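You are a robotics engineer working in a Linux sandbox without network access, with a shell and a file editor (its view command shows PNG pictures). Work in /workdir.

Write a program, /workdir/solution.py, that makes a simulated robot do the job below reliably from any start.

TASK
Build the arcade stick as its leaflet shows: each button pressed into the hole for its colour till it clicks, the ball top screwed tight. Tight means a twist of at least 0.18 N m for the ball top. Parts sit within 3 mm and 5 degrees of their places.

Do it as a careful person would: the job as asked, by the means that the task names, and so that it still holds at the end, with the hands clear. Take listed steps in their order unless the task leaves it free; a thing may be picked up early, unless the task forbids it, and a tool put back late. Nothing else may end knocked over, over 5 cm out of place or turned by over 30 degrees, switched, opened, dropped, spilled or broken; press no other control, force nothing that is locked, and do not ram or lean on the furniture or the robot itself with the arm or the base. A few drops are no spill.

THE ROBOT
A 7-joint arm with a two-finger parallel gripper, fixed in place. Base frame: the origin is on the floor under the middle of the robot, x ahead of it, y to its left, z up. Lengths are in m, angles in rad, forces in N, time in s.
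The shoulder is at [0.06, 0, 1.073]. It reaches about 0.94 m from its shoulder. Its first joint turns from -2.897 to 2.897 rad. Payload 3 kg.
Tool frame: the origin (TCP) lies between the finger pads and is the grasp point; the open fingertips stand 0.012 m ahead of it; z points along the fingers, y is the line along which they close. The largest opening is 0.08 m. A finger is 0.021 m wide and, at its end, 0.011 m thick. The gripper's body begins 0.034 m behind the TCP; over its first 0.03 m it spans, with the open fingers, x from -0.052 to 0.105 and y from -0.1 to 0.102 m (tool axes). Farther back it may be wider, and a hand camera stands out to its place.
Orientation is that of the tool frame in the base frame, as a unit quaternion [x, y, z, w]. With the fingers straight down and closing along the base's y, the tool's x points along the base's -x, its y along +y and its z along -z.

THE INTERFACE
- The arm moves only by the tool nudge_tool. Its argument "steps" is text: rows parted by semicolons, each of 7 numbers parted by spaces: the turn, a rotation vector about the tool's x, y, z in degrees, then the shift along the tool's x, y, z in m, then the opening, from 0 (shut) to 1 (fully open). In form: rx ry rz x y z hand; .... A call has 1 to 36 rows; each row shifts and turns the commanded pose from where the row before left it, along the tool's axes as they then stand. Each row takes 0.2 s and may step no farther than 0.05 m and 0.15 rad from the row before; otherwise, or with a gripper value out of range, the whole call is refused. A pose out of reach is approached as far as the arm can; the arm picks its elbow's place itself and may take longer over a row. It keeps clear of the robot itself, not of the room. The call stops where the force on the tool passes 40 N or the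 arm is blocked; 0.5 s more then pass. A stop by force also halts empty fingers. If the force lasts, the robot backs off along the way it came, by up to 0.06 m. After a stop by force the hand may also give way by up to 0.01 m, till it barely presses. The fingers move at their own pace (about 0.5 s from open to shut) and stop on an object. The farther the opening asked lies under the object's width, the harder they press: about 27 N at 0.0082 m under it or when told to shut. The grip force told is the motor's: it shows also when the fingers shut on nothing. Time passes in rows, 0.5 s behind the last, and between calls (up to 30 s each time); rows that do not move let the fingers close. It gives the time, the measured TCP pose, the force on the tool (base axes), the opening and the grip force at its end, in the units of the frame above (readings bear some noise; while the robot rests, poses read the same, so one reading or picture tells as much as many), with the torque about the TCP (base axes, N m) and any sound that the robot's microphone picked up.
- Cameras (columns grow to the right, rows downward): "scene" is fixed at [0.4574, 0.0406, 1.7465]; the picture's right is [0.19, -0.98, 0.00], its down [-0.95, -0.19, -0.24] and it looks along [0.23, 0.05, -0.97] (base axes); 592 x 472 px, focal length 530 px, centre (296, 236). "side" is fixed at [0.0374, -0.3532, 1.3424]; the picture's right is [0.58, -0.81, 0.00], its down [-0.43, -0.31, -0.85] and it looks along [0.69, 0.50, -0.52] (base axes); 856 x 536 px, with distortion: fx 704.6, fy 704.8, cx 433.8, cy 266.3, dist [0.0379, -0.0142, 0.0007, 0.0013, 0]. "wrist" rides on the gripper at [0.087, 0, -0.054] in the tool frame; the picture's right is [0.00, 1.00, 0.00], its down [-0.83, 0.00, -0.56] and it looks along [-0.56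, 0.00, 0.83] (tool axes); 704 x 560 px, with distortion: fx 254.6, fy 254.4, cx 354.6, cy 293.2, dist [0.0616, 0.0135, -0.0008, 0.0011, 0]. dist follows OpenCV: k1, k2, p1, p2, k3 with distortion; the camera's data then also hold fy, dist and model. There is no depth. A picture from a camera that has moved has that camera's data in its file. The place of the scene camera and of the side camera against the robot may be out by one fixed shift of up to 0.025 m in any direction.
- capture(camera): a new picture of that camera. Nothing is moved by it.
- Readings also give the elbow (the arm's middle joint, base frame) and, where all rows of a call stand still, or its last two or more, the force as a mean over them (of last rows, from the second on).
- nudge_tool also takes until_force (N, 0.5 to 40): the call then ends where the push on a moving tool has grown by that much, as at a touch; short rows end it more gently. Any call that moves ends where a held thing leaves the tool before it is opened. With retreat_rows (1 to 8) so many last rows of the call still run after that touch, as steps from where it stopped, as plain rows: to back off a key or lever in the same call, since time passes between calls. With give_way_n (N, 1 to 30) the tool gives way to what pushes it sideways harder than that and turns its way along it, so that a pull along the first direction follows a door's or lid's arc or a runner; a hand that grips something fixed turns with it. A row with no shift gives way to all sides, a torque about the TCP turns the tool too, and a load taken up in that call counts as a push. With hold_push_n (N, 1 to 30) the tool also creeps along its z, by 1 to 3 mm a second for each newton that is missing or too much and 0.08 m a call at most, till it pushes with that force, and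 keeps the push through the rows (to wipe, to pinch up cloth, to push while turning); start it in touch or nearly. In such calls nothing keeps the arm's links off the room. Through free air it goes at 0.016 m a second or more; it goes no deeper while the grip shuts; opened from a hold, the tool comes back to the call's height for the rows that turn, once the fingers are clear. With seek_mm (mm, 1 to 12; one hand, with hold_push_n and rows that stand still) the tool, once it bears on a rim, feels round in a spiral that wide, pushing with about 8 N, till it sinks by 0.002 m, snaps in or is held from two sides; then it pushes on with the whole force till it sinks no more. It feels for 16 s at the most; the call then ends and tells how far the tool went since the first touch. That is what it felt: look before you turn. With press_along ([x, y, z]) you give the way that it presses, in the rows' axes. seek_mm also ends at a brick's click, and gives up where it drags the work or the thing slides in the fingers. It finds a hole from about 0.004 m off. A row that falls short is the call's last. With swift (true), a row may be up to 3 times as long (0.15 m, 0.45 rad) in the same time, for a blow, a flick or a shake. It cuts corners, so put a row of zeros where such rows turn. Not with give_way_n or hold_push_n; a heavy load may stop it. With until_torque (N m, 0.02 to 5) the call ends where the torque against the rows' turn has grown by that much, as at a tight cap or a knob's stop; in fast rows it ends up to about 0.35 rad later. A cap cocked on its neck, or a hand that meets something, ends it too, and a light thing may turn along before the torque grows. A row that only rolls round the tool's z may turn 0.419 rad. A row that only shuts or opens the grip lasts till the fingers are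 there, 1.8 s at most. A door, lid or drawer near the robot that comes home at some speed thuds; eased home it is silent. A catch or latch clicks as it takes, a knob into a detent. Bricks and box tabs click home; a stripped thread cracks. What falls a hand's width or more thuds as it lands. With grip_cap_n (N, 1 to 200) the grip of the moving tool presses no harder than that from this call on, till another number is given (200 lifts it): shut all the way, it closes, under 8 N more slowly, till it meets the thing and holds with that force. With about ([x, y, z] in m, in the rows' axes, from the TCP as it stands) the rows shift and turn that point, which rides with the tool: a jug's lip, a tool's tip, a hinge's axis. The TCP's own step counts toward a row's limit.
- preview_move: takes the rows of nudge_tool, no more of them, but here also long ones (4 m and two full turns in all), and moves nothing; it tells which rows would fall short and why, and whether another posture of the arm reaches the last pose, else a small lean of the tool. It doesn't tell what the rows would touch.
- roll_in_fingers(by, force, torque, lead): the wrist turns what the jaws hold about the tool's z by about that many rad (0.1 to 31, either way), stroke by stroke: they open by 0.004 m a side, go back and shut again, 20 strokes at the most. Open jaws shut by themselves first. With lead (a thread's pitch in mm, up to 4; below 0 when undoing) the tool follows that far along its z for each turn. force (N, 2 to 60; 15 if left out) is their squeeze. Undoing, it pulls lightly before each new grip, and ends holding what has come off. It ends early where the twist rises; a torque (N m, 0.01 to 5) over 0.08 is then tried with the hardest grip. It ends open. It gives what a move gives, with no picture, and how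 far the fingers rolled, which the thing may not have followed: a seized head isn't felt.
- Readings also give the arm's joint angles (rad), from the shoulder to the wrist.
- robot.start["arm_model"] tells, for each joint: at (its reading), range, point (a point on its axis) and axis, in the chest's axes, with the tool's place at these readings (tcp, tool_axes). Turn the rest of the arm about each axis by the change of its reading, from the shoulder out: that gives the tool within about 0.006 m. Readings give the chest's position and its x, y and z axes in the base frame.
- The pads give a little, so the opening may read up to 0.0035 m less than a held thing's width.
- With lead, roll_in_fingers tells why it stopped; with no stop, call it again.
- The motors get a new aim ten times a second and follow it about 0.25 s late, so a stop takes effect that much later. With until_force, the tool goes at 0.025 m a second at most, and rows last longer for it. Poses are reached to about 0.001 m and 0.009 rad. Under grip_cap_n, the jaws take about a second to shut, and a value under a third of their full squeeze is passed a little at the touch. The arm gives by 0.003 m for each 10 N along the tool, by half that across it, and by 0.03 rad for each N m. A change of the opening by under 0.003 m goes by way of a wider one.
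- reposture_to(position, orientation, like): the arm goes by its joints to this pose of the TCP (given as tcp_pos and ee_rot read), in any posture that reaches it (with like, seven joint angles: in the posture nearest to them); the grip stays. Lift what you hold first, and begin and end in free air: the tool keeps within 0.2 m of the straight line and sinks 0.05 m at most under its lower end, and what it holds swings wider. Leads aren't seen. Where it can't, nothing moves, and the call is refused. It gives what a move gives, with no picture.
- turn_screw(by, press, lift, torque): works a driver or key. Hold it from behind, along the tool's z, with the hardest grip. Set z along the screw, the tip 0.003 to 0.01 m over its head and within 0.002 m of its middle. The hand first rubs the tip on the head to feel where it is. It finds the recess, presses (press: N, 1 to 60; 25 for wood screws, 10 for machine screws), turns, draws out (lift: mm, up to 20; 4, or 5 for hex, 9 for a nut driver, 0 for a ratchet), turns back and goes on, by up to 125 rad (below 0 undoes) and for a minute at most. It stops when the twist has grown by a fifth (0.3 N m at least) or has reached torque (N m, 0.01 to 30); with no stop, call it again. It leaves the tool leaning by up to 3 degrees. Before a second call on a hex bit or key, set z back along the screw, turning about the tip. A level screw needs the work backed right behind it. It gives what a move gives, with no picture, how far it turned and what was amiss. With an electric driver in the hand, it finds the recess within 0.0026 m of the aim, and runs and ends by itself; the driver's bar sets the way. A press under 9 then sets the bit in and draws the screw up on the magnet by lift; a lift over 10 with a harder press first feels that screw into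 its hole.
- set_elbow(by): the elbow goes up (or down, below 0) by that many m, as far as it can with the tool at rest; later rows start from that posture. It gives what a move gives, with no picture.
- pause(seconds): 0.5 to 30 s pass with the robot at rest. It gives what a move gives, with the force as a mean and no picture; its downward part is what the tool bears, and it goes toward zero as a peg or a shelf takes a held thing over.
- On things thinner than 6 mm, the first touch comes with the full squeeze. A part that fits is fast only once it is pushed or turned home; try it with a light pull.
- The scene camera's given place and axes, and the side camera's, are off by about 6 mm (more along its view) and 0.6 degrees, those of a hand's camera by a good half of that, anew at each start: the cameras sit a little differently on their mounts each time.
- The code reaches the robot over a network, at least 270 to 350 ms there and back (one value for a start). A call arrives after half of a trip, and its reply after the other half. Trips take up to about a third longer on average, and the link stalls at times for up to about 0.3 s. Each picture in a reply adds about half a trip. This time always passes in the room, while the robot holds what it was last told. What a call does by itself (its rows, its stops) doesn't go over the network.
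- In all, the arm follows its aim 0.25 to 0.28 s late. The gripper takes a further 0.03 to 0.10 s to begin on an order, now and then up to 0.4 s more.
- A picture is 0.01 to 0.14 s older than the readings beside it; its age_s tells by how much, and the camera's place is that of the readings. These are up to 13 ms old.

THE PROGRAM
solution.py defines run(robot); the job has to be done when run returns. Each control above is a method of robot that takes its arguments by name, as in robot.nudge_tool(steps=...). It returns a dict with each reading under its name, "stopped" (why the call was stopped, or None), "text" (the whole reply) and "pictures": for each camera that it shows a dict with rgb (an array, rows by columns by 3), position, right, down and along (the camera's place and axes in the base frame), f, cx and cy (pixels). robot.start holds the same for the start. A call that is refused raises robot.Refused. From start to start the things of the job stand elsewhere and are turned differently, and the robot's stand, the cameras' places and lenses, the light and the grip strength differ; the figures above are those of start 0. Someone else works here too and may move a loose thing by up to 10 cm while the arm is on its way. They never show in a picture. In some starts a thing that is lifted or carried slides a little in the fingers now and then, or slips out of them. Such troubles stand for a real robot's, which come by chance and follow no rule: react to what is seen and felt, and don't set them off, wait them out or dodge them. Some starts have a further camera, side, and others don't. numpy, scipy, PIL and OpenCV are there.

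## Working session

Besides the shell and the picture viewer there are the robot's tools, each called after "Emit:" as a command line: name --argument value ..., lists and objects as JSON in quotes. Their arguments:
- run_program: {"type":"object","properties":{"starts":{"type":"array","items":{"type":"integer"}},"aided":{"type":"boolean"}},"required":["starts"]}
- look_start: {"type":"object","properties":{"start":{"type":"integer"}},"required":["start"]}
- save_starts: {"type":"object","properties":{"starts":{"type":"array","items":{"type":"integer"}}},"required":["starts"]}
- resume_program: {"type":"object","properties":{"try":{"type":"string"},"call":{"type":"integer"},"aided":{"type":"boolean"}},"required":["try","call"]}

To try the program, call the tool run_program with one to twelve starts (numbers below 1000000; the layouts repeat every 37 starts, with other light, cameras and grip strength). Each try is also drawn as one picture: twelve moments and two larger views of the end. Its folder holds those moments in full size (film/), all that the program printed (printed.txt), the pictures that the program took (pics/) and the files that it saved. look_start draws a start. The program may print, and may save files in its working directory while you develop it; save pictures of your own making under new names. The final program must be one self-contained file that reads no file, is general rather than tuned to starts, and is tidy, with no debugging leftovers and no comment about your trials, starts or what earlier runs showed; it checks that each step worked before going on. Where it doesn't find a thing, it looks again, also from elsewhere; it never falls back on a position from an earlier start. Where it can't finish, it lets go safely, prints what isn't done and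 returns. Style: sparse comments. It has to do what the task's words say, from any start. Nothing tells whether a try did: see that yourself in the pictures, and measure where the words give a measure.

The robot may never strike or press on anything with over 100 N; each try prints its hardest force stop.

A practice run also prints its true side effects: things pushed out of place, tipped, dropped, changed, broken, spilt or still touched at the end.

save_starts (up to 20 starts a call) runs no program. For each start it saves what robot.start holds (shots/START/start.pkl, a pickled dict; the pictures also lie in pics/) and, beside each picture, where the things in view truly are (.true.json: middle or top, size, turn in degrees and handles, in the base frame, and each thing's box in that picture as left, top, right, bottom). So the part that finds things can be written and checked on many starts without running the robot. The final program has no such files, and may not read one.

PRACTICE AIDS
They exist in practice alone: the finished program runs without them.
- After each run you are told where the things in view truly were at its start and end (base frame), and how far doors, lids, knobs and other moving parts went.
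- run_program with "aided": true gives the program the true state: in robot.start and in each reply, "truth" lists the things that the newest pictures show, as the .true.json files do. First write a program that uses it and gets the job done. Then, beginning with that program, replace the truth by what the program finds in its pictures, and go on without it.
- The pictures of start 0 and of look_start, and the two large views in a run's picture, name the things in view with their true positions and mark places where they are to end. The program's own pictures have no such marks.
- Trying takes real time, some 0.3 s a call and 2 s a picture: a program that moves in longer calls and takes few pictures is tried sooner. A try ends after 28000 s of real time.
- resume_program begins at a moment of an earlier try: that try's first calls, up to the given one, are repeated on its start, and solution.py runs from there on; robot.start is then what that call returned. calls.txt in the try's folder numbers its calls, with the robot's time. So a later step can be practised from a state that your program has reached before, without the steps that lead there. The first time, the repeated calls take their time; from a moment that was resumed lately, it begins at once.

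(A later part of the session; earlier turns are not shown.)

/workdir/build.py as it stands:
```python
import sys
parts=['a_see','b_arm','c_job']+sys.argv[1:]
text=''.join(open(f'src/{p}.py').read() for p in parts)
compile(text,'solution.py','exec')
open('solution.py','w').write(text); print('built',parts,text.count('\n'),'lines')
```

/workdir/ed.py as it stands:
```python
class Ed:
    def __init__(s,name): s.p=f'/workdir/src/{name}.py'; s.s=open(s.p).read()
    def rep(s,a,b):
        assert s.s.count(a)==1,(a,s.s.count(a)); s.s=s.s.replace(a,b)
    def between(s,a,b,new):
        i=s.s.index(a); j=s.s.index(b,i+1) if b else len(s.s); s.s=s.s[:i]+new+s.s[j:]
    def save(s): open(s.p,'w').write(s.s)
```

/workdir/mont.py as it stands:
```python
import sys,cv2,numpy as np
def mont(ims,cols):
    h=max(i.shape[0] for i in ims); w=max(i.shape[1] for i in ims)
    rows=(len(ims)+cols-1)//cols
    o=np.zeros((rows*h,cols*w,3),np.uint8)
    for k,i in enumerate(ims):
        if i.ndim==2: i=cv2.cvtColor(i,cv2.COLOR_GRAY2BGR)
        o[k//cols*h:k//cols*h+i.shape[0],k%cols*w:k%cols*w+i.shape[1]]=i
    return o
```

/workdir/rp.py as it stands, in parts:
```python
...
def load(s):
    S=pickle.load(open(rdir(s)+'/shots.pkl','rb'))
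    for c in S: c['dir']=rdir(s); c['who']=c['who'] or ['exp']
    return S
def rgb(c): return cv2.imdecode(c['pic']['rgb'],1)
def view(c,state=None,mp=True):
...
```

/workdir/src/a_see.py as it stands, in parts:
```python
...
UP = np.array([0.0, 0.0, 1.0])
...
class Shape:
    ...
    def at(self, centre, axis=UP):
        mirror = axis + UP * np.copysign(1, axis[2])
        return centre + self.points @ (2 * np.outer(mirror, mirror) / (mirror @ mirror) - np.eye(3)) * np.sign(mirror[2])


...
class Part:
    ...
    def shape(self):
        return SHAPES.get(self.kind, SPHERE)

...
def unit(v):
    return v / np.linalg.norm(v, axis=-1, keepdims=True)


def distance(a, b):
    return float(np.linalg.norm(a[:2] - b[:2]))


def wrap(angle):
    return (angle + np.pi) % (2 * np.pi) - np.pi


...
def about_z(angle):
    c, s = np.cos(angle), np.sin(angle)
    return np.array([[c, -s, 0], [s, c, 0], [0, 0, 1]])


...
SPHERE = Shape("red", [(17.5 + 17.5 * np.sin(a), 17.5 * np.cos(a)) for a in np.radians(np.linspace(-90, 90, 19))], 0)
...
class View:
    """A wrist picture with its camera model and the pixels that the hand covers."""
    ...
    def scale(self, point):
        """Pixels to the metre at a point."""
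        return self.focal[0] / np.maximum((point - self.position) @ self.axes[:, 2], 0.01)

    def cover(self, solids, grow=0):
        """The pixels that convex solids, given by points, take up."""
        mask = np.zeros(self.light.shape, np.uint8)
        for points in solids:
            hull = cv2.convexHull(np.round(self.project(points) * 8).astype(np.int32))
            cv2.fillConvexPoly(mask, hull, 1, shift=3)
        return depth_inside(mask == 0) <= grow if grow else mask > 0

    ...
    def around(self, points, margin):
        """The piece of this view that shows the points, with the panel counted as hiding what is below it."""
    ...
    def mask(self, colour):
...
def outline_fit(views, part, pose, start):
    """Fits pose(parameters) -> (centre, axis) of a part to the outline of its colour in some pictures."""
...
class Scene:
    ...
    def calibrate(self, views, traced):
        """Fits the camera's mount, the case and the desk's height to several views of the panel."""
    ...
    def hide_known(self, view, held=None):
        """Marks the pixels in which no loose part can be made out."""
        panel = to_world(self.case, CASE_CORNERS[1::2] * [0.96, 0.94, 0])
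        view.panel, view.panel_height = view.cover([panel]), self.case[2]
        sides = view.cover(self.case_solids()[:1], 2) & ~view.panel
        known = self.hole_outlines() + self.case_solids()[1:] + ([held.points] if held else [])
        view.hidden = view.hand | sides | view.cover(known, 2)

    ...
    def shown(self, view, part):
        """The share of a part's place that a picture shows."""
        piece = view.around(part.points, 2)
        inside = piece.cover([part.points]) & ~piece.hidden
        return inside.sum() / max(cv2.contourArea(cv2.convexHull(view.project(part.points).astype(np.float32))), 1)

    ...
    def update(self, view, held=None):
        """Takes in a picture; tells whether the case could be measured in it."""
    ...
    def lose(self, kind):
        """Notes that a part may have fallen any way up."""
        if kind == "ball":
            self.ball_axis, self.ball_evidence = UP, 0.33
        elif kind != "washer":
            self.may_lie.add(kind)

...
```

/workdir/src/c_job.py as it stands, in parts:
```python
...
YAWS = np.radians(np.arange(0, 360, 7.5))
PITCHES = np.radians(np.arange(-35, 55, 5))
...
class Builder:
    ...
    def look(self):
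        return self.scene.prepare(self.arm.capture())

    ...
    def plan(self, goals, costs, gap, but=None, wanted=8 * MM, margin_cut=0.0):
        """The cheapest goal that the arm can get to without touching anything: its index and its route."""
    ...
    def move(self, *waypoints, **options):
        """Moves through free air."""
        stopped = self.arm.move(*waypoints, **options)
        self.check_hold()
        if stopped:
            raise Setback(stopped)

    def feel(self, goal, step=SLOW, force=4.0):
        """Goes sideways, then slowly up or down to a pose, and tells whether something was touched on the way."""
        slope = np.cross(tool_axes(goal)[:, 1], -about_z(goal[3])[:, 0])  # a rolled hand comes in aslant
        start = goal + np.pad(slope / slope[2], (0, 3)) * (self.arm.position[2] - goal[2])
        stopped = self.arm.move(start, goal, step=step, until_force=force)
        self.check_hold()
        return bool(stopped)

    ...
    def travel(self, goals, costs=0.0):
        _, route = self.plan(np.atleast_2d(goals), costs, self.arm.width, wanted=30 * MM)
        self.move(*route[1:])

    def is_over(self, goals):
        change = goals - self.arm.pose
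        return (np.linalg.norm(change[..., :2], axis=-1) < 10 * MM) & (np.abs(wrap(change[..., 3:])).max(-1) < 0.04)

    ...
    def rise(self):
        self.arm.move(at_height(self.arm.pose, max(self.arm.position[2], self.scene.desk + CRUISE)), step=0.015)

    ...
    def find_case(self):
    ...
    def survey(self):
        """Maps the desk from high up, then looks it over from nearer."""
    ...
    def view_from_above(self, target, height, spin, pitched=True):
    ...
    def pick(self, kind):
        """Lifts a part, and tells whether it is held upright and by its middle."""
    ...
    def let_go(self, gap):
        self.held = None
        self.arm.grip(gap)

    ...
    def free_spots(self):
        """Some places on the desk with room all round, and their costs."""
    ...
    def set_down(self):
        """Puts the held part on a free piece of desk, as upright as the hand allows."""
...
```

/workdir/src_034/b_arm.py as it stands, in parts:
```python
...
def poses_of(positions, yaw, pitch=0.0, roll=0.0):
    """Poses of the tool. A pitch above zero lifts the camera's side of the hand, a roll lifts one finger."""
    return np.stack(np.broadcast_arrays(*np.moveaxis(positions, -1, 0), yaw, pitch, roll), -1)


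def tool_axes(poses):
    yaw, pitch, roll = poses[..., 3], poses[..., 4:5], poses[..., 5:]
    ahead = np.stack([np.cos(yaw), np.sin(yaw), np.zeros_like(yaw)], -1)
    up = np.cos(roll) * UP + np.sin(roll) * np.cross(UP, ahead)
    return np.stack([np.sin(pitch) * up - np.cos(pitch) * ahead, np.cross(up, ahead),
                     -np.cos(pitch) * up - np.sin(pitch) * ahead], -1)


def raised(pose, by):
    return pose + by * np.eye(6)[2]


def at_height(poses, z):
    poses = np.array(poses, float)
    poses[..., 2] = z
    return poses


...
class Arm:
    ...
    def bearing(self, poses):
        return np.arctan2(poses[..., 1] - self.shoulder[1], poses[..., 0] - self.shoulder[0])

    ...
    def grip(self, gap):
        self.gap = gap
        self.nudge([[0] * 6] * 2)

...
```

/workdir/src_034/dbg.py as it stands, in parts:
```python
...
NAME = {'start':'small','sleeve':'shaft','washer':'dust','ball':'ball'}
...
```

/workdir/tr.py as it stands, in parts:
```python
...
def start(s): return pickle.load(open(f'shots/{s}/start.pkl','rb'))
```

View /workdir/v/a.png

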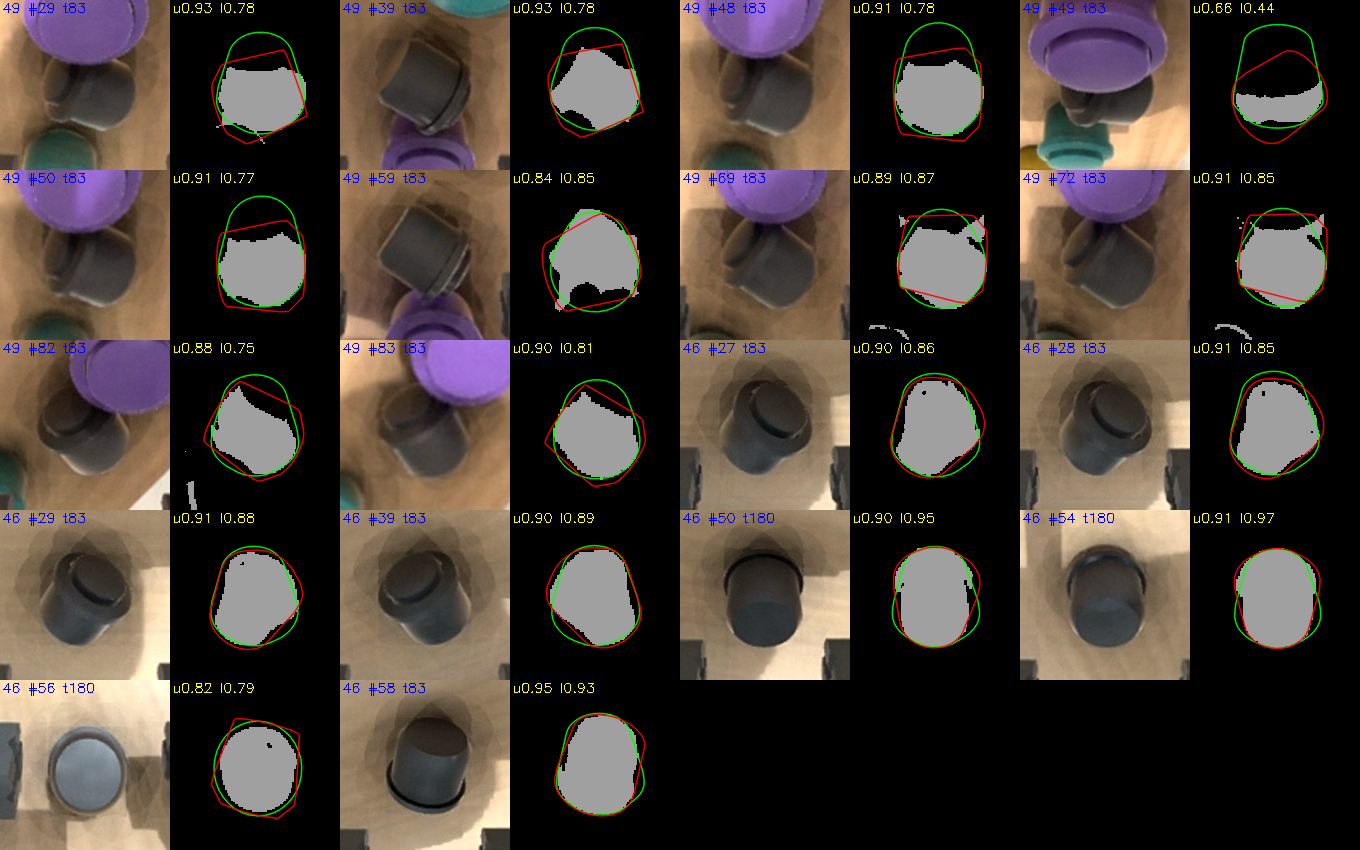

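```bash
cd /workdir && cat > d23.py <<'EOF'
from rp import *
# collect small pieces showing the start button on the desk
out=[]
for d in sorted(glob.glob('runs/03[2456]_start*')):
    if not os.path.exists(d+'/shots.pkl'): continue
    try: S=load(d)
    except Exception: continue
    nup=0
    for i,c in enumerate(S):
        if c['state']['done']>0 or i<12 or c['held']: continue
        T=[a for a in c['truth'] or [] if a['name'].startswith('small')]
        if not T: continue
        ce=np.array(T[0]['centre'])
        if ce[2]>.758 or np.linalg.norm(np.array(c['pic']['position'])-ce)>.27: continue
        if T[0]['tilt']<20 and nup>=4: continue
        sc,v=view(c,mp=False); sc.hide_known(v)
        if v.scale(ce)<1000 or sc.shown(v,Part('start',ce))<.95 or unit(v.position-ce)[2]<.55: continue
        nup+=T[0]['tilt']<20
        p=v.around(Part('start',ce).points,.03*v.scale(ce))
        for k,a in list(vars(p).items()):
            if isinstance(a,np.ndarray): setattr(p,k,a.copy())
        out.append(dict(d=d[5:],i=i,ce=ce,tilt=T[0]['tilt'],turn=T[0].get('turn'),v=vars(p),desk=sc.desk,T=T[0]))
pickle.dump(out,open('/tmp/d23.pkl','wb'))
import collections
print(len(out),collections.Counter((o['d'],int(round(o['tilt']/90))) for o in out if o['tilt']>20)); print(out[-1]['T'])
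EOF
time python d23.py
```

```text
125 Counter({('036_start49', 1): 28, ('036_start46', 1): 20, ('036_start46', 2): 5})
{'name': 'small start button', 'centre': [0.393, 0.424, 0.753], 'size': [0.027, 0.027, 0.026], 'yaw': 11.0, 'tilt': 0, 'foot_top_z': [0.74, 0.766]}
real	0m33.338s
user	0m28.349s
sys	0m3.493s
```

```bash
cd /workdir && cat > d24.py <<'EOF'
from rp import *
O=pickle.load(open('/tmp/d23.pkl','rb'))
ims=[]
sel=[o for o in O if o['tilt']>20][::3]+[o for o in O if o['tilt']<20][::6]
for o in sel[:28]:
    v=View.__new__(View); vars(v).update(o['v']); ce=o['ce']; px=v.scale(ce)
    ball=Part('sphere',ce)
    core=v.cover([ce+SPHERE.at(0)*.55]); ring=v.cover([ce+SPHERE.at(0)*1.25])&~v.cover([ce+SPHERE.at(0)*1.0])&v.wood
    if not ring.any(): continue
    lo,hi=np.median(v.light[core]),np.percentile(v.light[ring],30)
    red=v.rgb[...,0]; lo,hi=np.median(red[core]),np.percentile(red[ring],30)
    m=v.mask('black')|((red<lo+.45*(hi-lo))&~v.mask('purple')&~v.mask('teal'))
    a=cv2.resize(np.clip(v.rgb[...,::-1]*1.6,0,255).astype(np.uint8),(170,170),interpolation=cv2.INTER_CUBIC)
    b=cv2.resize((m[...,None]*np.array([0,0,200])+v.mask('black')[...,None]*np.array([200,200,0])).astype(np.uint8),(170,170),interpolation=cv2.INTER_NEAREST)
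    cv2.putText(a,'%s #%d t%d'%(o['d'][9:],o['i'],o['tilt']),(2,12),0,.45,(255,0,0),1)
    ims.append(np.hstack([a,b]))
cv2.imwrite('v/a.png',mont(ims,4))
EOF
python d24.py
```

```text
(no output)
```

View /workdir/v/a.png

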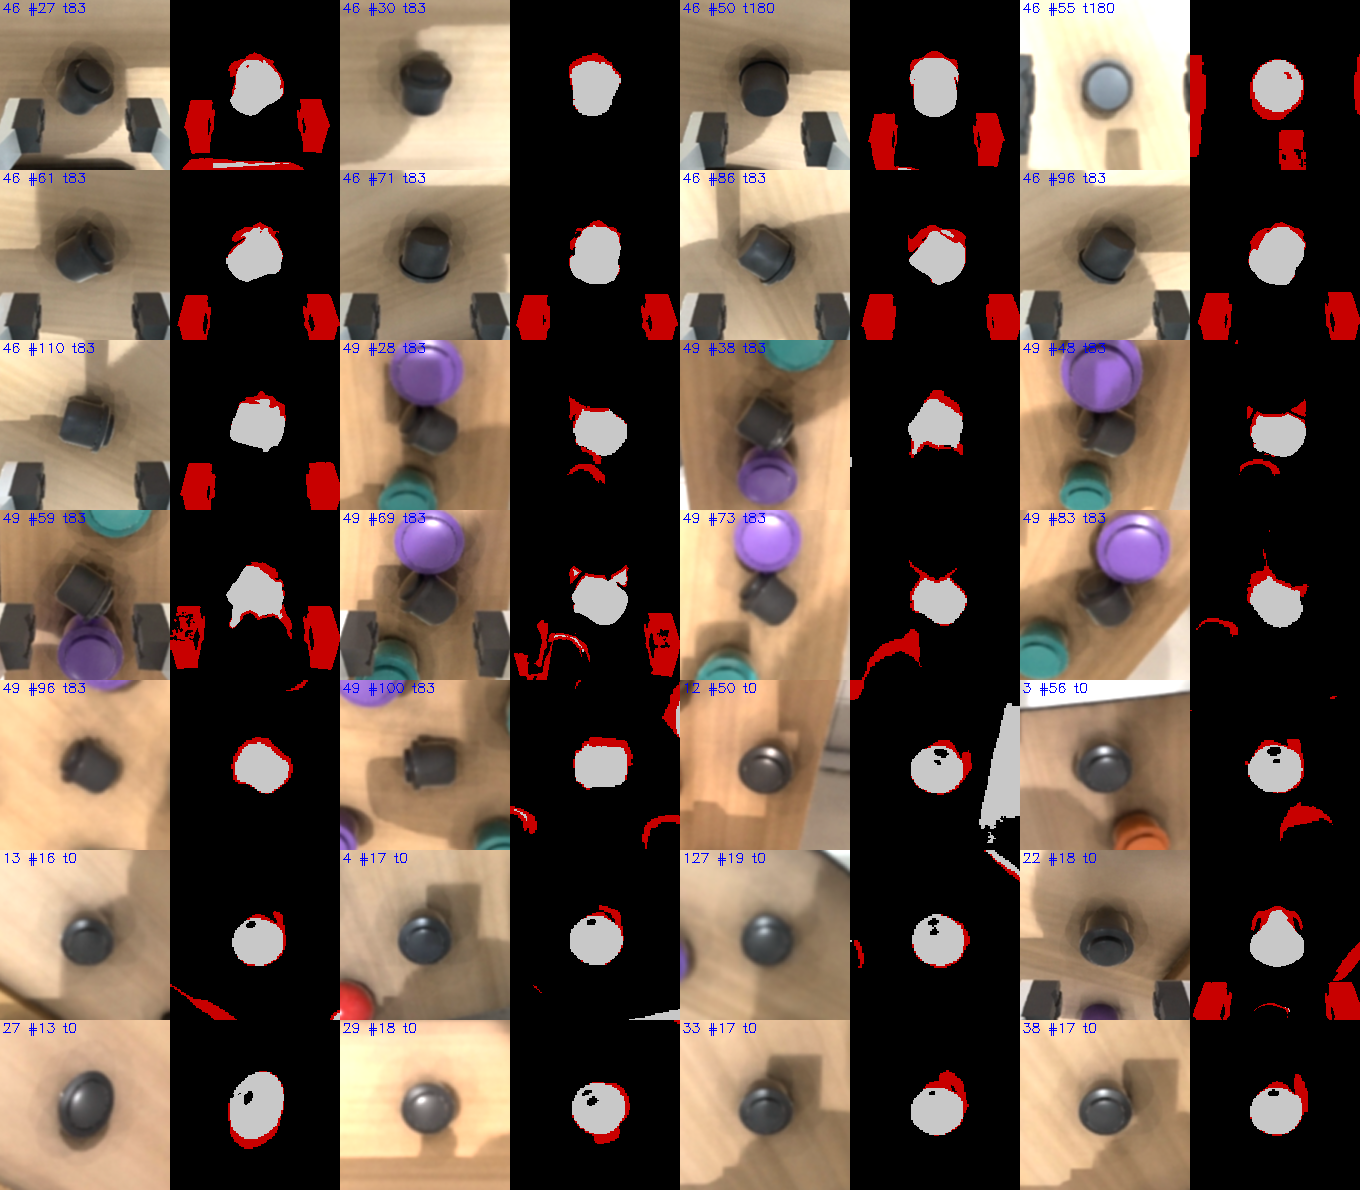

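```bash
cd /workdir && cat > d25.py <<'EOF'
from rp import *
R=pickle.load(open('d16.pkl','rb'))
for lo,hi in ((.97,1),(.93,.97)):
  for name,t in (('up',0),('ly',1),('inv',2)):
    print('colour',lo,name,sorted(round(100*(r[7]-r[6])) for r in R if round(r[3]/90)==t and lo<r[11]<=hi))
O=pickle.load(open('/tmp/d23.pkl','rb')); res=[]
for o in O:
    v=View.__new__(View); vars(v).update(o['v']); ce=o['ce']
    sz=unit(v.position-ce)[2]
    if sz<.93: continue
    part=Part('start',ce); shape=part.shape; floor=o['desk']
    up=outline_fit([v],part,lambda x:(np.append(x,floor+shape.height/2),UP),ce[:2])
    def lying(x):
        axis=unit(about_z(x[2]*50)[:,0]+shape.lean*UP)
        return np.append(x[:2],floor-shape.at(0,axis)[:,2].min()),axis
    fa=max((outline_fit([v],part,lying,np.append(up.centre[:2],t)) for t in np.radians(np.arange(0,360,60))/50),key=lambda f:f.match)
    res.append((round(o['tilt']/90),round(sz,2),round(100*(fa.match-up.match)),round(100*up.match),int(v.scale(ce)),o['d'][9:],o['i']))
for t in range(3): print(t,[r[1:] for r in sorted(res) if r[0]==t] if t else sorted((r[2],r[3]) for r in res if r[0]==0))
EOF
python d25.py | sed 's/np.float64//g'
```

```text
colour 0.97 up [-8, -7]
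colour 0.97 ly [2, 7, 8, 9]
colour 0.97 inv [-4, -4, -4, -4, -4, -3, -3, 0, 0, 0, 0, 0, 1, 1, 1, 1, 1, 1, 2]
colour 0.93 up [-2, -2]
colour 0.93 ly [2, 7, 8]
colour 0.93 inv [-5, -5, -5, -4, -4, -4, -4, -4, -4, -4, -4, -4, -4, -4, -4, -4, -4, -4, -3, -3, -3, -3, -3, -3, -3, -3, -3, -3, -3, -3, -3, -3, -2, -2, -2, -2, -2]
0 [(-9, 95), (-9, 100), (-9, 100), (-8, 97), (-8, 97), (-8, 98), (-8, 99), (-8, 100), (-7, 95), (-7, 96), (-7, 97), (-7, 97), (-7, 99), (-7, 100), (-6, 95), (-5, 94)]
1 [((0.93), -4, 87, 1010, '49', 27), ((0.93), -3, 89, 1180, '49', 19), ((0.94), -4, 87, 1023, '49', 96), ((0.96), -5, 95, 1152, '49', 60), ((0.96), -4, 85, 1153, '49', 73), ((0.96), -4, 86, 1155, '49', 71), ((0.97), -4, 93, 1155, '49', 58), ((0.97), -3, 86, 1157, '49', 68)]
2 [((1.0), -8, 88, 1136, '46', 55), ((1.0), -4, 82, 1894, '46', 56)]
```

```bash
cd /workdir && cat > src/exp2.py <<'EOF'
LIMIT, TMAX = 30, [1500]
def build(b):
    b.find_case(); b.calibrate(); b.survey()
    sc, arm = b.scene, b.arm; rng = np.random.default_rng(int(abs(b.robot.start['tcp_pos'][0] * 1e4)))
    def truth(kind, near):
        for h in (.2, .3):
            if h == .3 or not any(a['name'].startswith(NAME.get(kind, 'arcade b')) and distance(np.array(a['centre']), near) < .1 for a in b.robot.truth):
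                b.view_from_above(near, h, 0.0)
            T = [a for a in b.robot.truth if a['name'].startswith(NAME.get(kind, 'arcade b'))]
            if T: return np.array(min(T, key=lambda a: distance(np.array(a['centre']), near))['centre'])
    for kind, rounds in (('start', 7), (['teal', 'orange', 'purple', 'yellow'][rng.integers(4)], 4)):
        try:
            b.pick(kind)
            for _ in range(rounds):
                spot = b.free_spots()[0][0]
                goals = poses_of(at_height(spot, sc.desk + .05), YAWS, rng.choice([0, .6, .85, .85]))
                b.move(*b.plan(goals, 0.0, arm.width)[1][1:])
                b.let_go(.05); sc.lose(kind); b.rise()
                b.view_from_above(spot, .2, 0.0); place = truth(kind, spot)
                if place is None: break
                for height, spin in ((.10, 0), (.075, rng.uniform(1, 3))):
                    goals = poses_of(at_height(place + rng.normal(0, .003, 3), sc.desk + height), YAWS)
                    goals[:, :3] -= .087 * tool_axes(goals)[..., 0]
                    b.travel(goals, .5 * np.abs(wrap(YAWS - arm.bearing(place) - spin)))
                    b.look(); SHOTS[-1]['who'] = ['top', kind]; SHOTS[-1]['place'] = place
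                sc.loose = [p for p in sc.loose if distance(p.centre, place) > .025]
                route = b.plan(poses_of(at_height(place, sc.desk + .022), YAWS), 0.0, .05)[1]
                arm.gap = .05; b.move(*route[1:-1]); b.move(raised(route[-1], .03)); b.feel(route[-1]); arm.grip(0.0)
                if arm.width < .01: arm.grip(.05); break
                b.held, b.held_width = Part(kind, np.array([0, 0, .009]), -UP), arm.width; b.rise()
            if b.held: b.set_down()
        except Setback: b.rise()
        if b.held: b.set_down()
Builder.build = build
EOF
cat > p4.py <<'EOF'
from ed import Ed
e=Ed('c_job')
e.rep('''        return poses, costs + 0.3 * np.abs(pitch) + 3 * lean, axes''','''        return poses, costs + 0.3 * np.abs(pitch) + 3 * lean + 3 * (lean > 0.3), axes''')
e.rep('''        if part.kind != "ball" and not PITCHES[0] - 0.25 < wanted < PITCHES[-1] + 0.25:
            wanted -= np.copysign(np.pi / 2, wanted)  # lay it down, as it would only topple
''','''        topples = part.kind != "ball" and not PITCHES[0] - 0.25 < wanted < PITCHES[-1] + 0.25
        if topples:  # it is laid down at another place, pointing at the robot, where the hand can lean far
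            wanted -= np.copysign(np.pi / 2, wanted)
        origin = arm.position
''')
e.rep('''            _, route = self.plan(goals, costs[spot] + 3 * np.abs(pitch - wanted) - 0.5 * self.is_over(goals), gap)
''','''            costs = costs + topples * (np.linalg.norm(spots[:, :2] - origin[:2], axis=1) < 0.04)
            costs = costs[spot] + 3 * np.abs(pitch - wanted) + topples * np.abs(np.sin(yaw - arm.bearing(goals)))
            _, route = self.plan(goals, costs - 0.5 * self.is_over(goals), gap)
''')
e.save()
EOF
python p4.py && python build.py dbg exp2
```

```text
built ['a_see', 'b_arm', 'c_job', 'dbg', 'exp2'] 1955 lines
```

Emit:
run_program --starts '[58,59,61,67,70,71]' --aided true

```text
start 58: the program ran to its end; ended at 814 s after 230 calls; force stops 0; side effects: none; picture: runs/037_start58/film.png
truly, at the start (base frame, m): arcade stick case middle [0.337, 0.375, 0.786], turned -44.0 degrees; shaft sleeve middle [0.463, 0.453, 0.754], turned 133.0 degrees; dust washer middle [0.263, 0.661, 0.763], turned -45.0 degrees; arcade button middle [0.419, 0.655, 0.753], turned 121.0 degrees; arcade button middle [0.149, 0.599, 0.753], turned -85.0 degrees; arcade button middle [0.061, 0.559, 0.753], turned -106.0 degrees; arcade button middle [0.051, 0.668, 0.753], turned -121.0 degrees; arcade button middle [0.104, 0.46, 0.753], turned -84.0 degrees; arcade button middle [0.013, 0.602, 0.753], turned -163.0 degrees; arcade button middle [0.209, 0.623, 0.753], turned 50.0 degrees; arcade button middle [0.175, 0.508, 0.753], turned -156.0 degrees; small start button middle [0.472, 0.517, 0.753], turned 178.0 degrees; ball top middle [0.132, 0.682, 0.756], turned 49.0 degrees; memory stick middle [0.516, 0.259, 0.769], turned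 -45.0 degrees; memory stick middle [0.551, 0.224, 0.769], turned -45.0 degrees; thumb nut middle [0.428, 0.173, 0.762], turned -45.0 degrees
truly, at the end (base frame, m): arcade stick case middle [0.337, 0.375, 0.786], turned -44.0 degrees; shaft sleeve middle [0.463, 0.453, 0.754], turned 133.0 degrees; dust washer middle [0.263, 0.661, 0.763], turned -45.0 degrees; arcade button middle [0.419, 0.655, 0.753], turned 121.0 degrees; arcade button middle [0.127, 0.598, 0.753], turned -108.0 degrees; arcade button middle [0.061, 0.56, 0.753], turned -106.0 degrees; arcade button middle [0.051, 0.668, 0.753], turned -121.0 degrees; arcade button middle [0.158, 0.525, 0.756], turned 52.0 degrees; arcade button middle [0.013, 0.602, 0.753], turned -163.0 degrees; arcade button middle [0.209, 0.623, 0.753], turned 50.0 degrees; arcade button middle [0.179, 0.504, 0.753], turned -157.0 degrees; small start button middle [0.11, 0.515, 0.753], turned -111.0 degrees; ball top middle [0.132, 0.682, 0.756], turned 49.0 degrees; peg stand middle [0.26, 0.664, 0.753], turned -45.0 degrees; leaflet middle [0.511, 0.764, 0.873], turned -44.0 degrees
The arcade stick is built.
calls 230 pics 59 simt 813.5 cpu 229

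start 59: the program ran to its end; ended at 682 s after 209 calls; force stops 1, the hardest at 40 N; side effects: none; picture: runs/037_start59/film.png
truly, at the start (base frame, m): arcade stick case middle [0.384, 0.222, 0.786], turned -90.0 degrees; shaft sleeve middle [0.352, 0.632, 0.754], turned 64.0 degrees; dust washer middle [0.568, 0.485, 0.763], turned -90.0 degrees; arcade button middle [0.372, 0.436, 0.753], turned -47.0 degrees; arcade button middle [0.296, 0.538, 0.753], turned -55.0 degrees; arcade button middle [0.406, 0.591, 0.753], turned 107.0 degrees; arcade button middle [0.636, 0.512, 0.753], turned -125.0 degrees; arcade button middle [0.646, 0.368, 0.753], turned 72.0 degrees; arcade button middle [0.643, 0.583, 0.753], turned 119.0 degrees; arcade button middle [0.501, 0.618, 0.753], turned -113.0 degrees; arcade button middle [0.562, 0.639, 0.753], turned 103.0 degrees; small start button middle [0.561, 0.338, 0.753], turned -18.0 degrees; ball top middle [0.474, 0.487, 0.756], turned 64.0 degrees; peg stand middle [0.568, 0.49, 0.753], turned -90.0 degrees; leaflet middle [0.79, 0.381, 0.873], turned -92.0 degrees; memory stick middle [0.448, 0.019, 0.769], turned -90.0 degrees
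truly, at the end (base frame, m): arcade stick case middle [0.384, 0.222, 0.786], turned -90.0 degrees; shaft sleeve middle [0.352, 0.632, 0.754], turned 64.0 degrees; dust washer middle [0.568, 0.485, 0.763], turned -90.0 degrees; arcade button middle [0.372, 0.436, 0.753], turned -47.0 degrees; arcade button middle [0.296, 0.538, 0.753], turned -55.0 degrees; arcade button middle [0.406, 0.591, 0.753], turned 107.0 degrees; arcade button middle [0.575, 0.252, 0.753], turned -16.0 degrees; arcade button middle [0.646, 0.368, 0.753], turned 72.0 degrees; arcade button middle [0.643, 0.583, 0.753], turned 119.0 degrees; arcade button middle [0.501, 0.618, 0.753], turned -113.0 degrees; arcade button middle [0.562, 0.639, 0.753], turned 103.0 degrees; small start button middle [0.665, 0.151, 0.755], turned -136.0 degrees; ball top middle [0.474, 0.487, 0.756], turned 64.0 degrees; glue stick middle [0.675, 0.065, 0.788], turned -90.0 degrees; peg stand middle [0.568, 0.49, 0.753], turned -90.0 degrees; leaflet middle [0.79, 0.381, 0.873], turned -92.0 degrees
again@136: stopped in row 5: the force on the tool passed its limit at 40 N (the readings are from after the stop); the commanded pose is now the measured one
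The arcade stick is built.
calls 209 pics 55 simt 681.0 cpu 192

start 61: the program ran to its end; ended at 830 s after 229 calls; force stops 0; side effects: none; picture: runs/037_start61/film.png
truly, at the start (base frame, m): arcade stick case middle [0.433, 0.092, 0.786], turned -97.0 degrees; shaft sleeve middle [0.35, 0.294, 0.754], turned -159.0 degrees; dust washer middle [0.615, 0.359, 0.763], turned -90.0 degrees; arcade button middle [0.535, 0.495, 0.753], turned -145.0 degrees; arcade button middle [0.356, 0.437, 0.753], turned -16.0 degrees; arcade button middle [0.451, 0.473, 0.753], turned -37.0 degrees; arcade button middle [0.376, 0.496, 0.753], turned -23.0 degrees; arcade button middle [0.501, 0.308, 0.753], turned -156.0 degrees; arcade button middle [0.477, 0.367, 0.753], turned -93.0 degrees; arcade button middle [0.325, 0.372, 0.753], turned -29.0 degrees; arcade button middle [0.628, 0.12, 0.753], turned -176.0 degrees; small start button middle [0.428, 0.352, 0.753], turned 4.0 degrees; ball top middle [0.685, 0.456, 0.756], turned -55.0 degrees; thumb nut middle [0.375, -0.13, 0.762], turned -90.0 degrees; memory stick middle [0.498, -0.131, 0.769], turned -90.0 degrees; thumb nut middle [0.375, -0.166, 0.762], turned -90.0 degrees
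truly, at the end (base frame, m): arcade stick case middle [0.433, 0.092, 0.786], turned -97.0 degrees; shaft sleeve middle [0.35, 0.294, 0.754], turned -159.0 degrees; dust washer middle [0.615, 0.359, 0.763], turned -90.0 degrees; arcade button middle [0.535, 0.495, 0.753], turned -145.0 degrees; arcade button middle [0.356, 0.437, 0.753], turned -16.0 degrees; arcade button middle [0.451, 0.473, 0.753], turned -37.0 degrees; arcade button middle [0.376, 0.496, 0.753], turned -23.0 degrees; arcade button middle [0.501, 0.308, 0.753], turned -156.0 degrees; arcade button middle [0.432, 0.38, 0.753], turned 133.0 degrees; arcade button middle [0.325, 0.372, 0.753], turned -29.0 degrees; arcade button middle [0.628, 0.12, 0.753], turned -176.0 degrees; small start button middle [0.639, -0.004, 0.753], turned 57.0 degrees; ball top middle [0.685, 0.456, 0.756], turned -55.0 degrees; peg stand middle [0.615, 0.364, 0.753], turned -90.0 degrees; leaflet middle [0.852, 0.231, 0.873], turned -88.0 degrees
The arcade stick is built.
calls 229 pics 61 simt 828.9 cpu 257

start 67: the program ran to its end; ended at 829 s after 225 calls; force stops 0; side effects: none; picture: runs/037_start67/film.png
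truly, at the start (base frame, m): arcade stick case middle [0.494, 0.223, 0.786], turned 167.0 degrees; shaft sleeve middle [0.689, 0.474, 0.754], turned 90.0 degrees; dust washer middle [0.612, 0.509, 0.763], turned -86.0 degrees; arcade button middle [0.392, 0.633, 0.753], turned -131.0 degrees; arcade button middle [0.414, 0.43, 0.753], turned 54.0 degrees; arcade button middle [0.566, 0.658, 0.753], turned 159.0 degrees; arcade button middle [0.346, 0.56, 0.753], turned 164.0 degrees; arcade button middle [0.478, 0.621, 0.753], turned 89.0 degrees; arcade button middle [0.5, 0.423, 0.753], turned 169.0 degrees; arcade button middle [0.33, 0.456, 0.753], turned -95.0 degrees; arcade button middle [0.708, 0.368, 0.753], turned -60.0 degrees; small start button middle [0.396, 0.491, 0.753], turned 46.0 degrees; ball top middle [0.329, 0.631, 0.756], turned -42.0 degrees; memory stick middle [0.498, 0.019, 0.769], turned -90.0 degrees; memory stick middle [0.498, -0.031, 0.769], turned -90.0 degrees; thumb nut middle [0.375, 0.02, 0.762], turned -90.0 degrees
truly, at the end (base frame, m): arcade stick case middle [0.494, 0.223, 0.786], turned 167.0 degrees; shaft sleeve middle [0.689, 0.474, 0.754], turned 90.0 degrees; dust washer middle [0.612, 0.509, 0.763], turned -86.0 degrees; arcade button middle [0.414, 0.511, 0.753], turned -129.0 degrees; arcade button middle [0.414, 0.43, 0.753], turned 54.0 degrees; arcade button middle [0.566, 0.658, 0.753], turned 159.0 degrees; arcade button middle [0.346, 0.56, 0.753], turned 164.0 degrees; arcade button middle [0.478, 0.621, 0.753], turned 89.0 degrees; arcade button middle [0.5, 0.423, 0.753], turned 169.0 degrees; arcade button middle [0.33, 0.456, 0.753], turned -95.0 degrees; arcade button middle [0.708, 0.368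, 0.753], turned -60.0 degrees; small start button middle [0.495, 0.513, 0.753], turned 117.0 degrees; ball top middle [0.329, 0.631, 0.756], turned -42.0 degrees; peg stand middle [0.612, 0.514, 0.753], turned -86.0 degrees
The arcade stick is built.
calls 225 pics 59 simt 828.2 cpu 276

start 70: the program ran to its end; ended at 553 s after 145 calls; force stops 1, the hardest at 40 N; side effects: none; picture: runs/037_start70/film.png
truly, at the start (base frame, m): arcade stick case middle [0.413, 0.21, 0.786], turned -90.0 degrees; shaft sleeve middle [0.31, 0.468, 0.754], turned 125.0 degrees; dust washer middle [0.568, 0.435, 0.763], turned -90.0 degrees; arcade button middle [0.327, 0.533, 0.753], turned -53.0 degrees; arcade button middle [0.581, 0.255, 0.753], turned -90.0 degrees; arcade button middle [0.628, 0.586, 0.753], turned -62.0 degrees; arcade button middle [0.338, 0.6, 0.753], turned 36.0 degrees; arcade button middle [0.463, 0.398, 0.753], turned -18.0 degrees; arcade button middle [0.382, 0.438, 0.753], turned 104.0 degrees; arcade button middle [0.272, 0.261, 0.753], turned 62.0 degrees; arcade button middle [0.291, 0.4, 0.753], turned -11.0 degrees; small start button middle [0.438, 0.531, 0.753], turned -164.0 degrees; ball top middle [0.627, 0.387, 0.756], turned -13.0 degrees
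truly, at the end (base frame, m): arcade stick case middle [0.413, 0.21, 0.786], turned -90.0 degrees; shaft sleeve middle [0.31, 0.468, 0.754], turned 125.0 degrees; dust washer middle [0.568, 0.435, 0.763], turned -90.0 degrees; arcade button middle [0.327, 0.533, 0.753], turned -53.0 degrees; arcade button middle [0.581, 0.255, 0.753], turned -90.0 degrees; arcade button middle [0.628, 0.586, 0.753], turned -62.0 degrees; arcade button middle [0.338, 0.6, 0.753], turned 36.0 degrees; arcade button middle [0.409, 0.515, 0.756], turned -168.0 degrees; arcade button middle [0.382, 0.438, 0.753], turned 104.0 degrees; arcade button middle [0.272, 0.261, 0.753], turned 62.0 degrees; arcade button middle [0.291, 0.4, 0.753], turned -11.0 degrees; small start button middle [0.606, 0.115, 0.753], turned 146.0 degrees; ball top middle [0.627, 0.387, 0.756], turned -13.0 degrees; peg stand middle [0.568, 0.44, 0.753], turned -90.0 degrees; leaflet middle [0.784, 0.332, 0.873], turned -89.0 degrees
again@58: stopped in row 13: the force on the tool passed its limit at 40 N (the readings are from after the stop); the commanded pose is now the measured one
The arcade stick is built.
calls 145 pics 40 simt 552.2 cpu 175

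start 71: the program ran to its end; ended at 518 s after 145 calls; force stops 0; side effects: none; picture: runs/037_start71/film.png
truly, at the start (base frame, m): arcade stick case middle [0.46, 0.204, 0.786], turned 17.0 degrees; shaft sleeve middle [0.381, 0.47, 0.754], turned 37.0 degrees; dust washer middle [0.568, 0.485, 0.763], turned -90.0 degrees; arcade button middle [0.464, 0.472, 0.753], turned 105.0 degrees; arcade button middle [0.653, 0.5, 0.753], turned 21.0 degrees; arcade button middle [0.414, 0.538, 0.753], turned 167.0 degrees; arcade button middle [0.295, 0.584, 0.753], turned -10.0 degrees; arcade button middle [0.303, 0.412, 0.753], turned -76.0 degrees; arcade button middle [0.648, 0.622, 0.753], turned -6.0 degrees; arcade button middle [0.388, 0.605, 0.753], turned 10.0 degrees; arcade button middle [0.486, 0.578, 0.753], turned 174.0 degrees; small start button middle [0.37, 0.42, 0.753], turned 41.0 degrees; ball top middle [0.634, 0.387, 0.756], turned -53.0 degrees; memory stick middle [0.448, 0.019, 0.769], turned -90.0 degrees; thumb nut middle [0.325, 0.02, 0.762], turned -90.0 degrees; memory stick middle [0.448, -0.031, 0.769], turned -90.0 degrees
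truly, at the end (base frame, m): arcade stick case middle [0.46, 0.204, 0.786], turned 17.0 degrees; shaft sleeve middle [0.374, 0.476, 0.754], turned 41.0 degrees; dust washer middle [0.568, 0.485, 0.763], turned -90.0 degrees; arcade button middle [0.464, 0.472, 0.753], turned 105.0 degrees; arcade button middle [0.653, 0.5, 0.753], turned 21.0 degrees; arcade button middle [0.414, 0.538, 0.753], turned 167.0 degrees; arcade button middle [0.397, 0.393, 0.753], turned -100.0 degrees; arcade button middle [0.303, 0.412, 0.753], turned -76.0 degrees; arcade button middle [0.648, 0.622, 0.753], turned -6.0 degrees; arcade button middle [0.388, 0.605, 0.753], turned 10.0 degrees; arcade button middle [0.486, 0.578, 0.753], turned 174.0 degrees; small start button middle [0.345, 0.505, 0.753], turned -176.0 degrees; ball top middle [0.634, 0.387, 0.756], turned -53.0 degrees; peg stand middle [0.568, 0.49, 0.753], turned -90.0 degrees; memory stick middle [0.448, 0.019, 0.769], turned -90.0 degrees; thumb nut middle [0.325, 0.02, 0.762], turned -90.0 degrees
again@72: the part slipped out of the fingers
The arcade stick is built.
calls 145 pics 41 simt 517.2 cpu 170
```

```bash
cd /workdir; ls; wc -l src/*.py; ls runs | tail -20
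```

```text
__pycache__
ba.py
bt.py
build.py
cal.pkl
d1.py
d10.py
d11.py
d12.py
d13.py
d14.py
d15.py
d16.pkl
d16.py
d17.py
d18.py
d19.py
d2.py
d20.py
d21.py
d21b.py
d22.py
d23.py
d24.py
d25.py
d3.py
d4.py
d5.py
d6.py
d7.py
d8.py
d9.py
e1.py
ed.py
ev.py
fq.py
fr.py
fy.py
fz.py
lg.py
log.txt
m1.py
m2.py
m3.py
m4.py
m5.py
m6.py
m7.py
m8.py
mont.py
ortho.py
p1.py
p2.py
p3.py
p4.py
pics
q.py
q2.py
q3.py
q4.py
rp.py
runs
shots
show.py
sm.py
solution.py
src
src_030
src_033
src_034
st.py
start0
t1.py
t2.py
t3.py
t4.py
t5.py
tl.py
tr.py
v
xlib.py
   881 src/a_see.py
   182 src/b_arm.py
   769 src/c_job.py
    89 src/dbg.py
    21 src/exp.py
    34 src/exp2.py
     1 src/oracle.py
  1977 total
035_start25
035_start27
035_start29
035_start30
035_start33
035_start34
035_start74
036_start38
036_start46
036_start49
036_start50
036_start55
036_start66
036_start69
037_start58
037_start59
037_start61
037_start67
037_start70
037_start71
```

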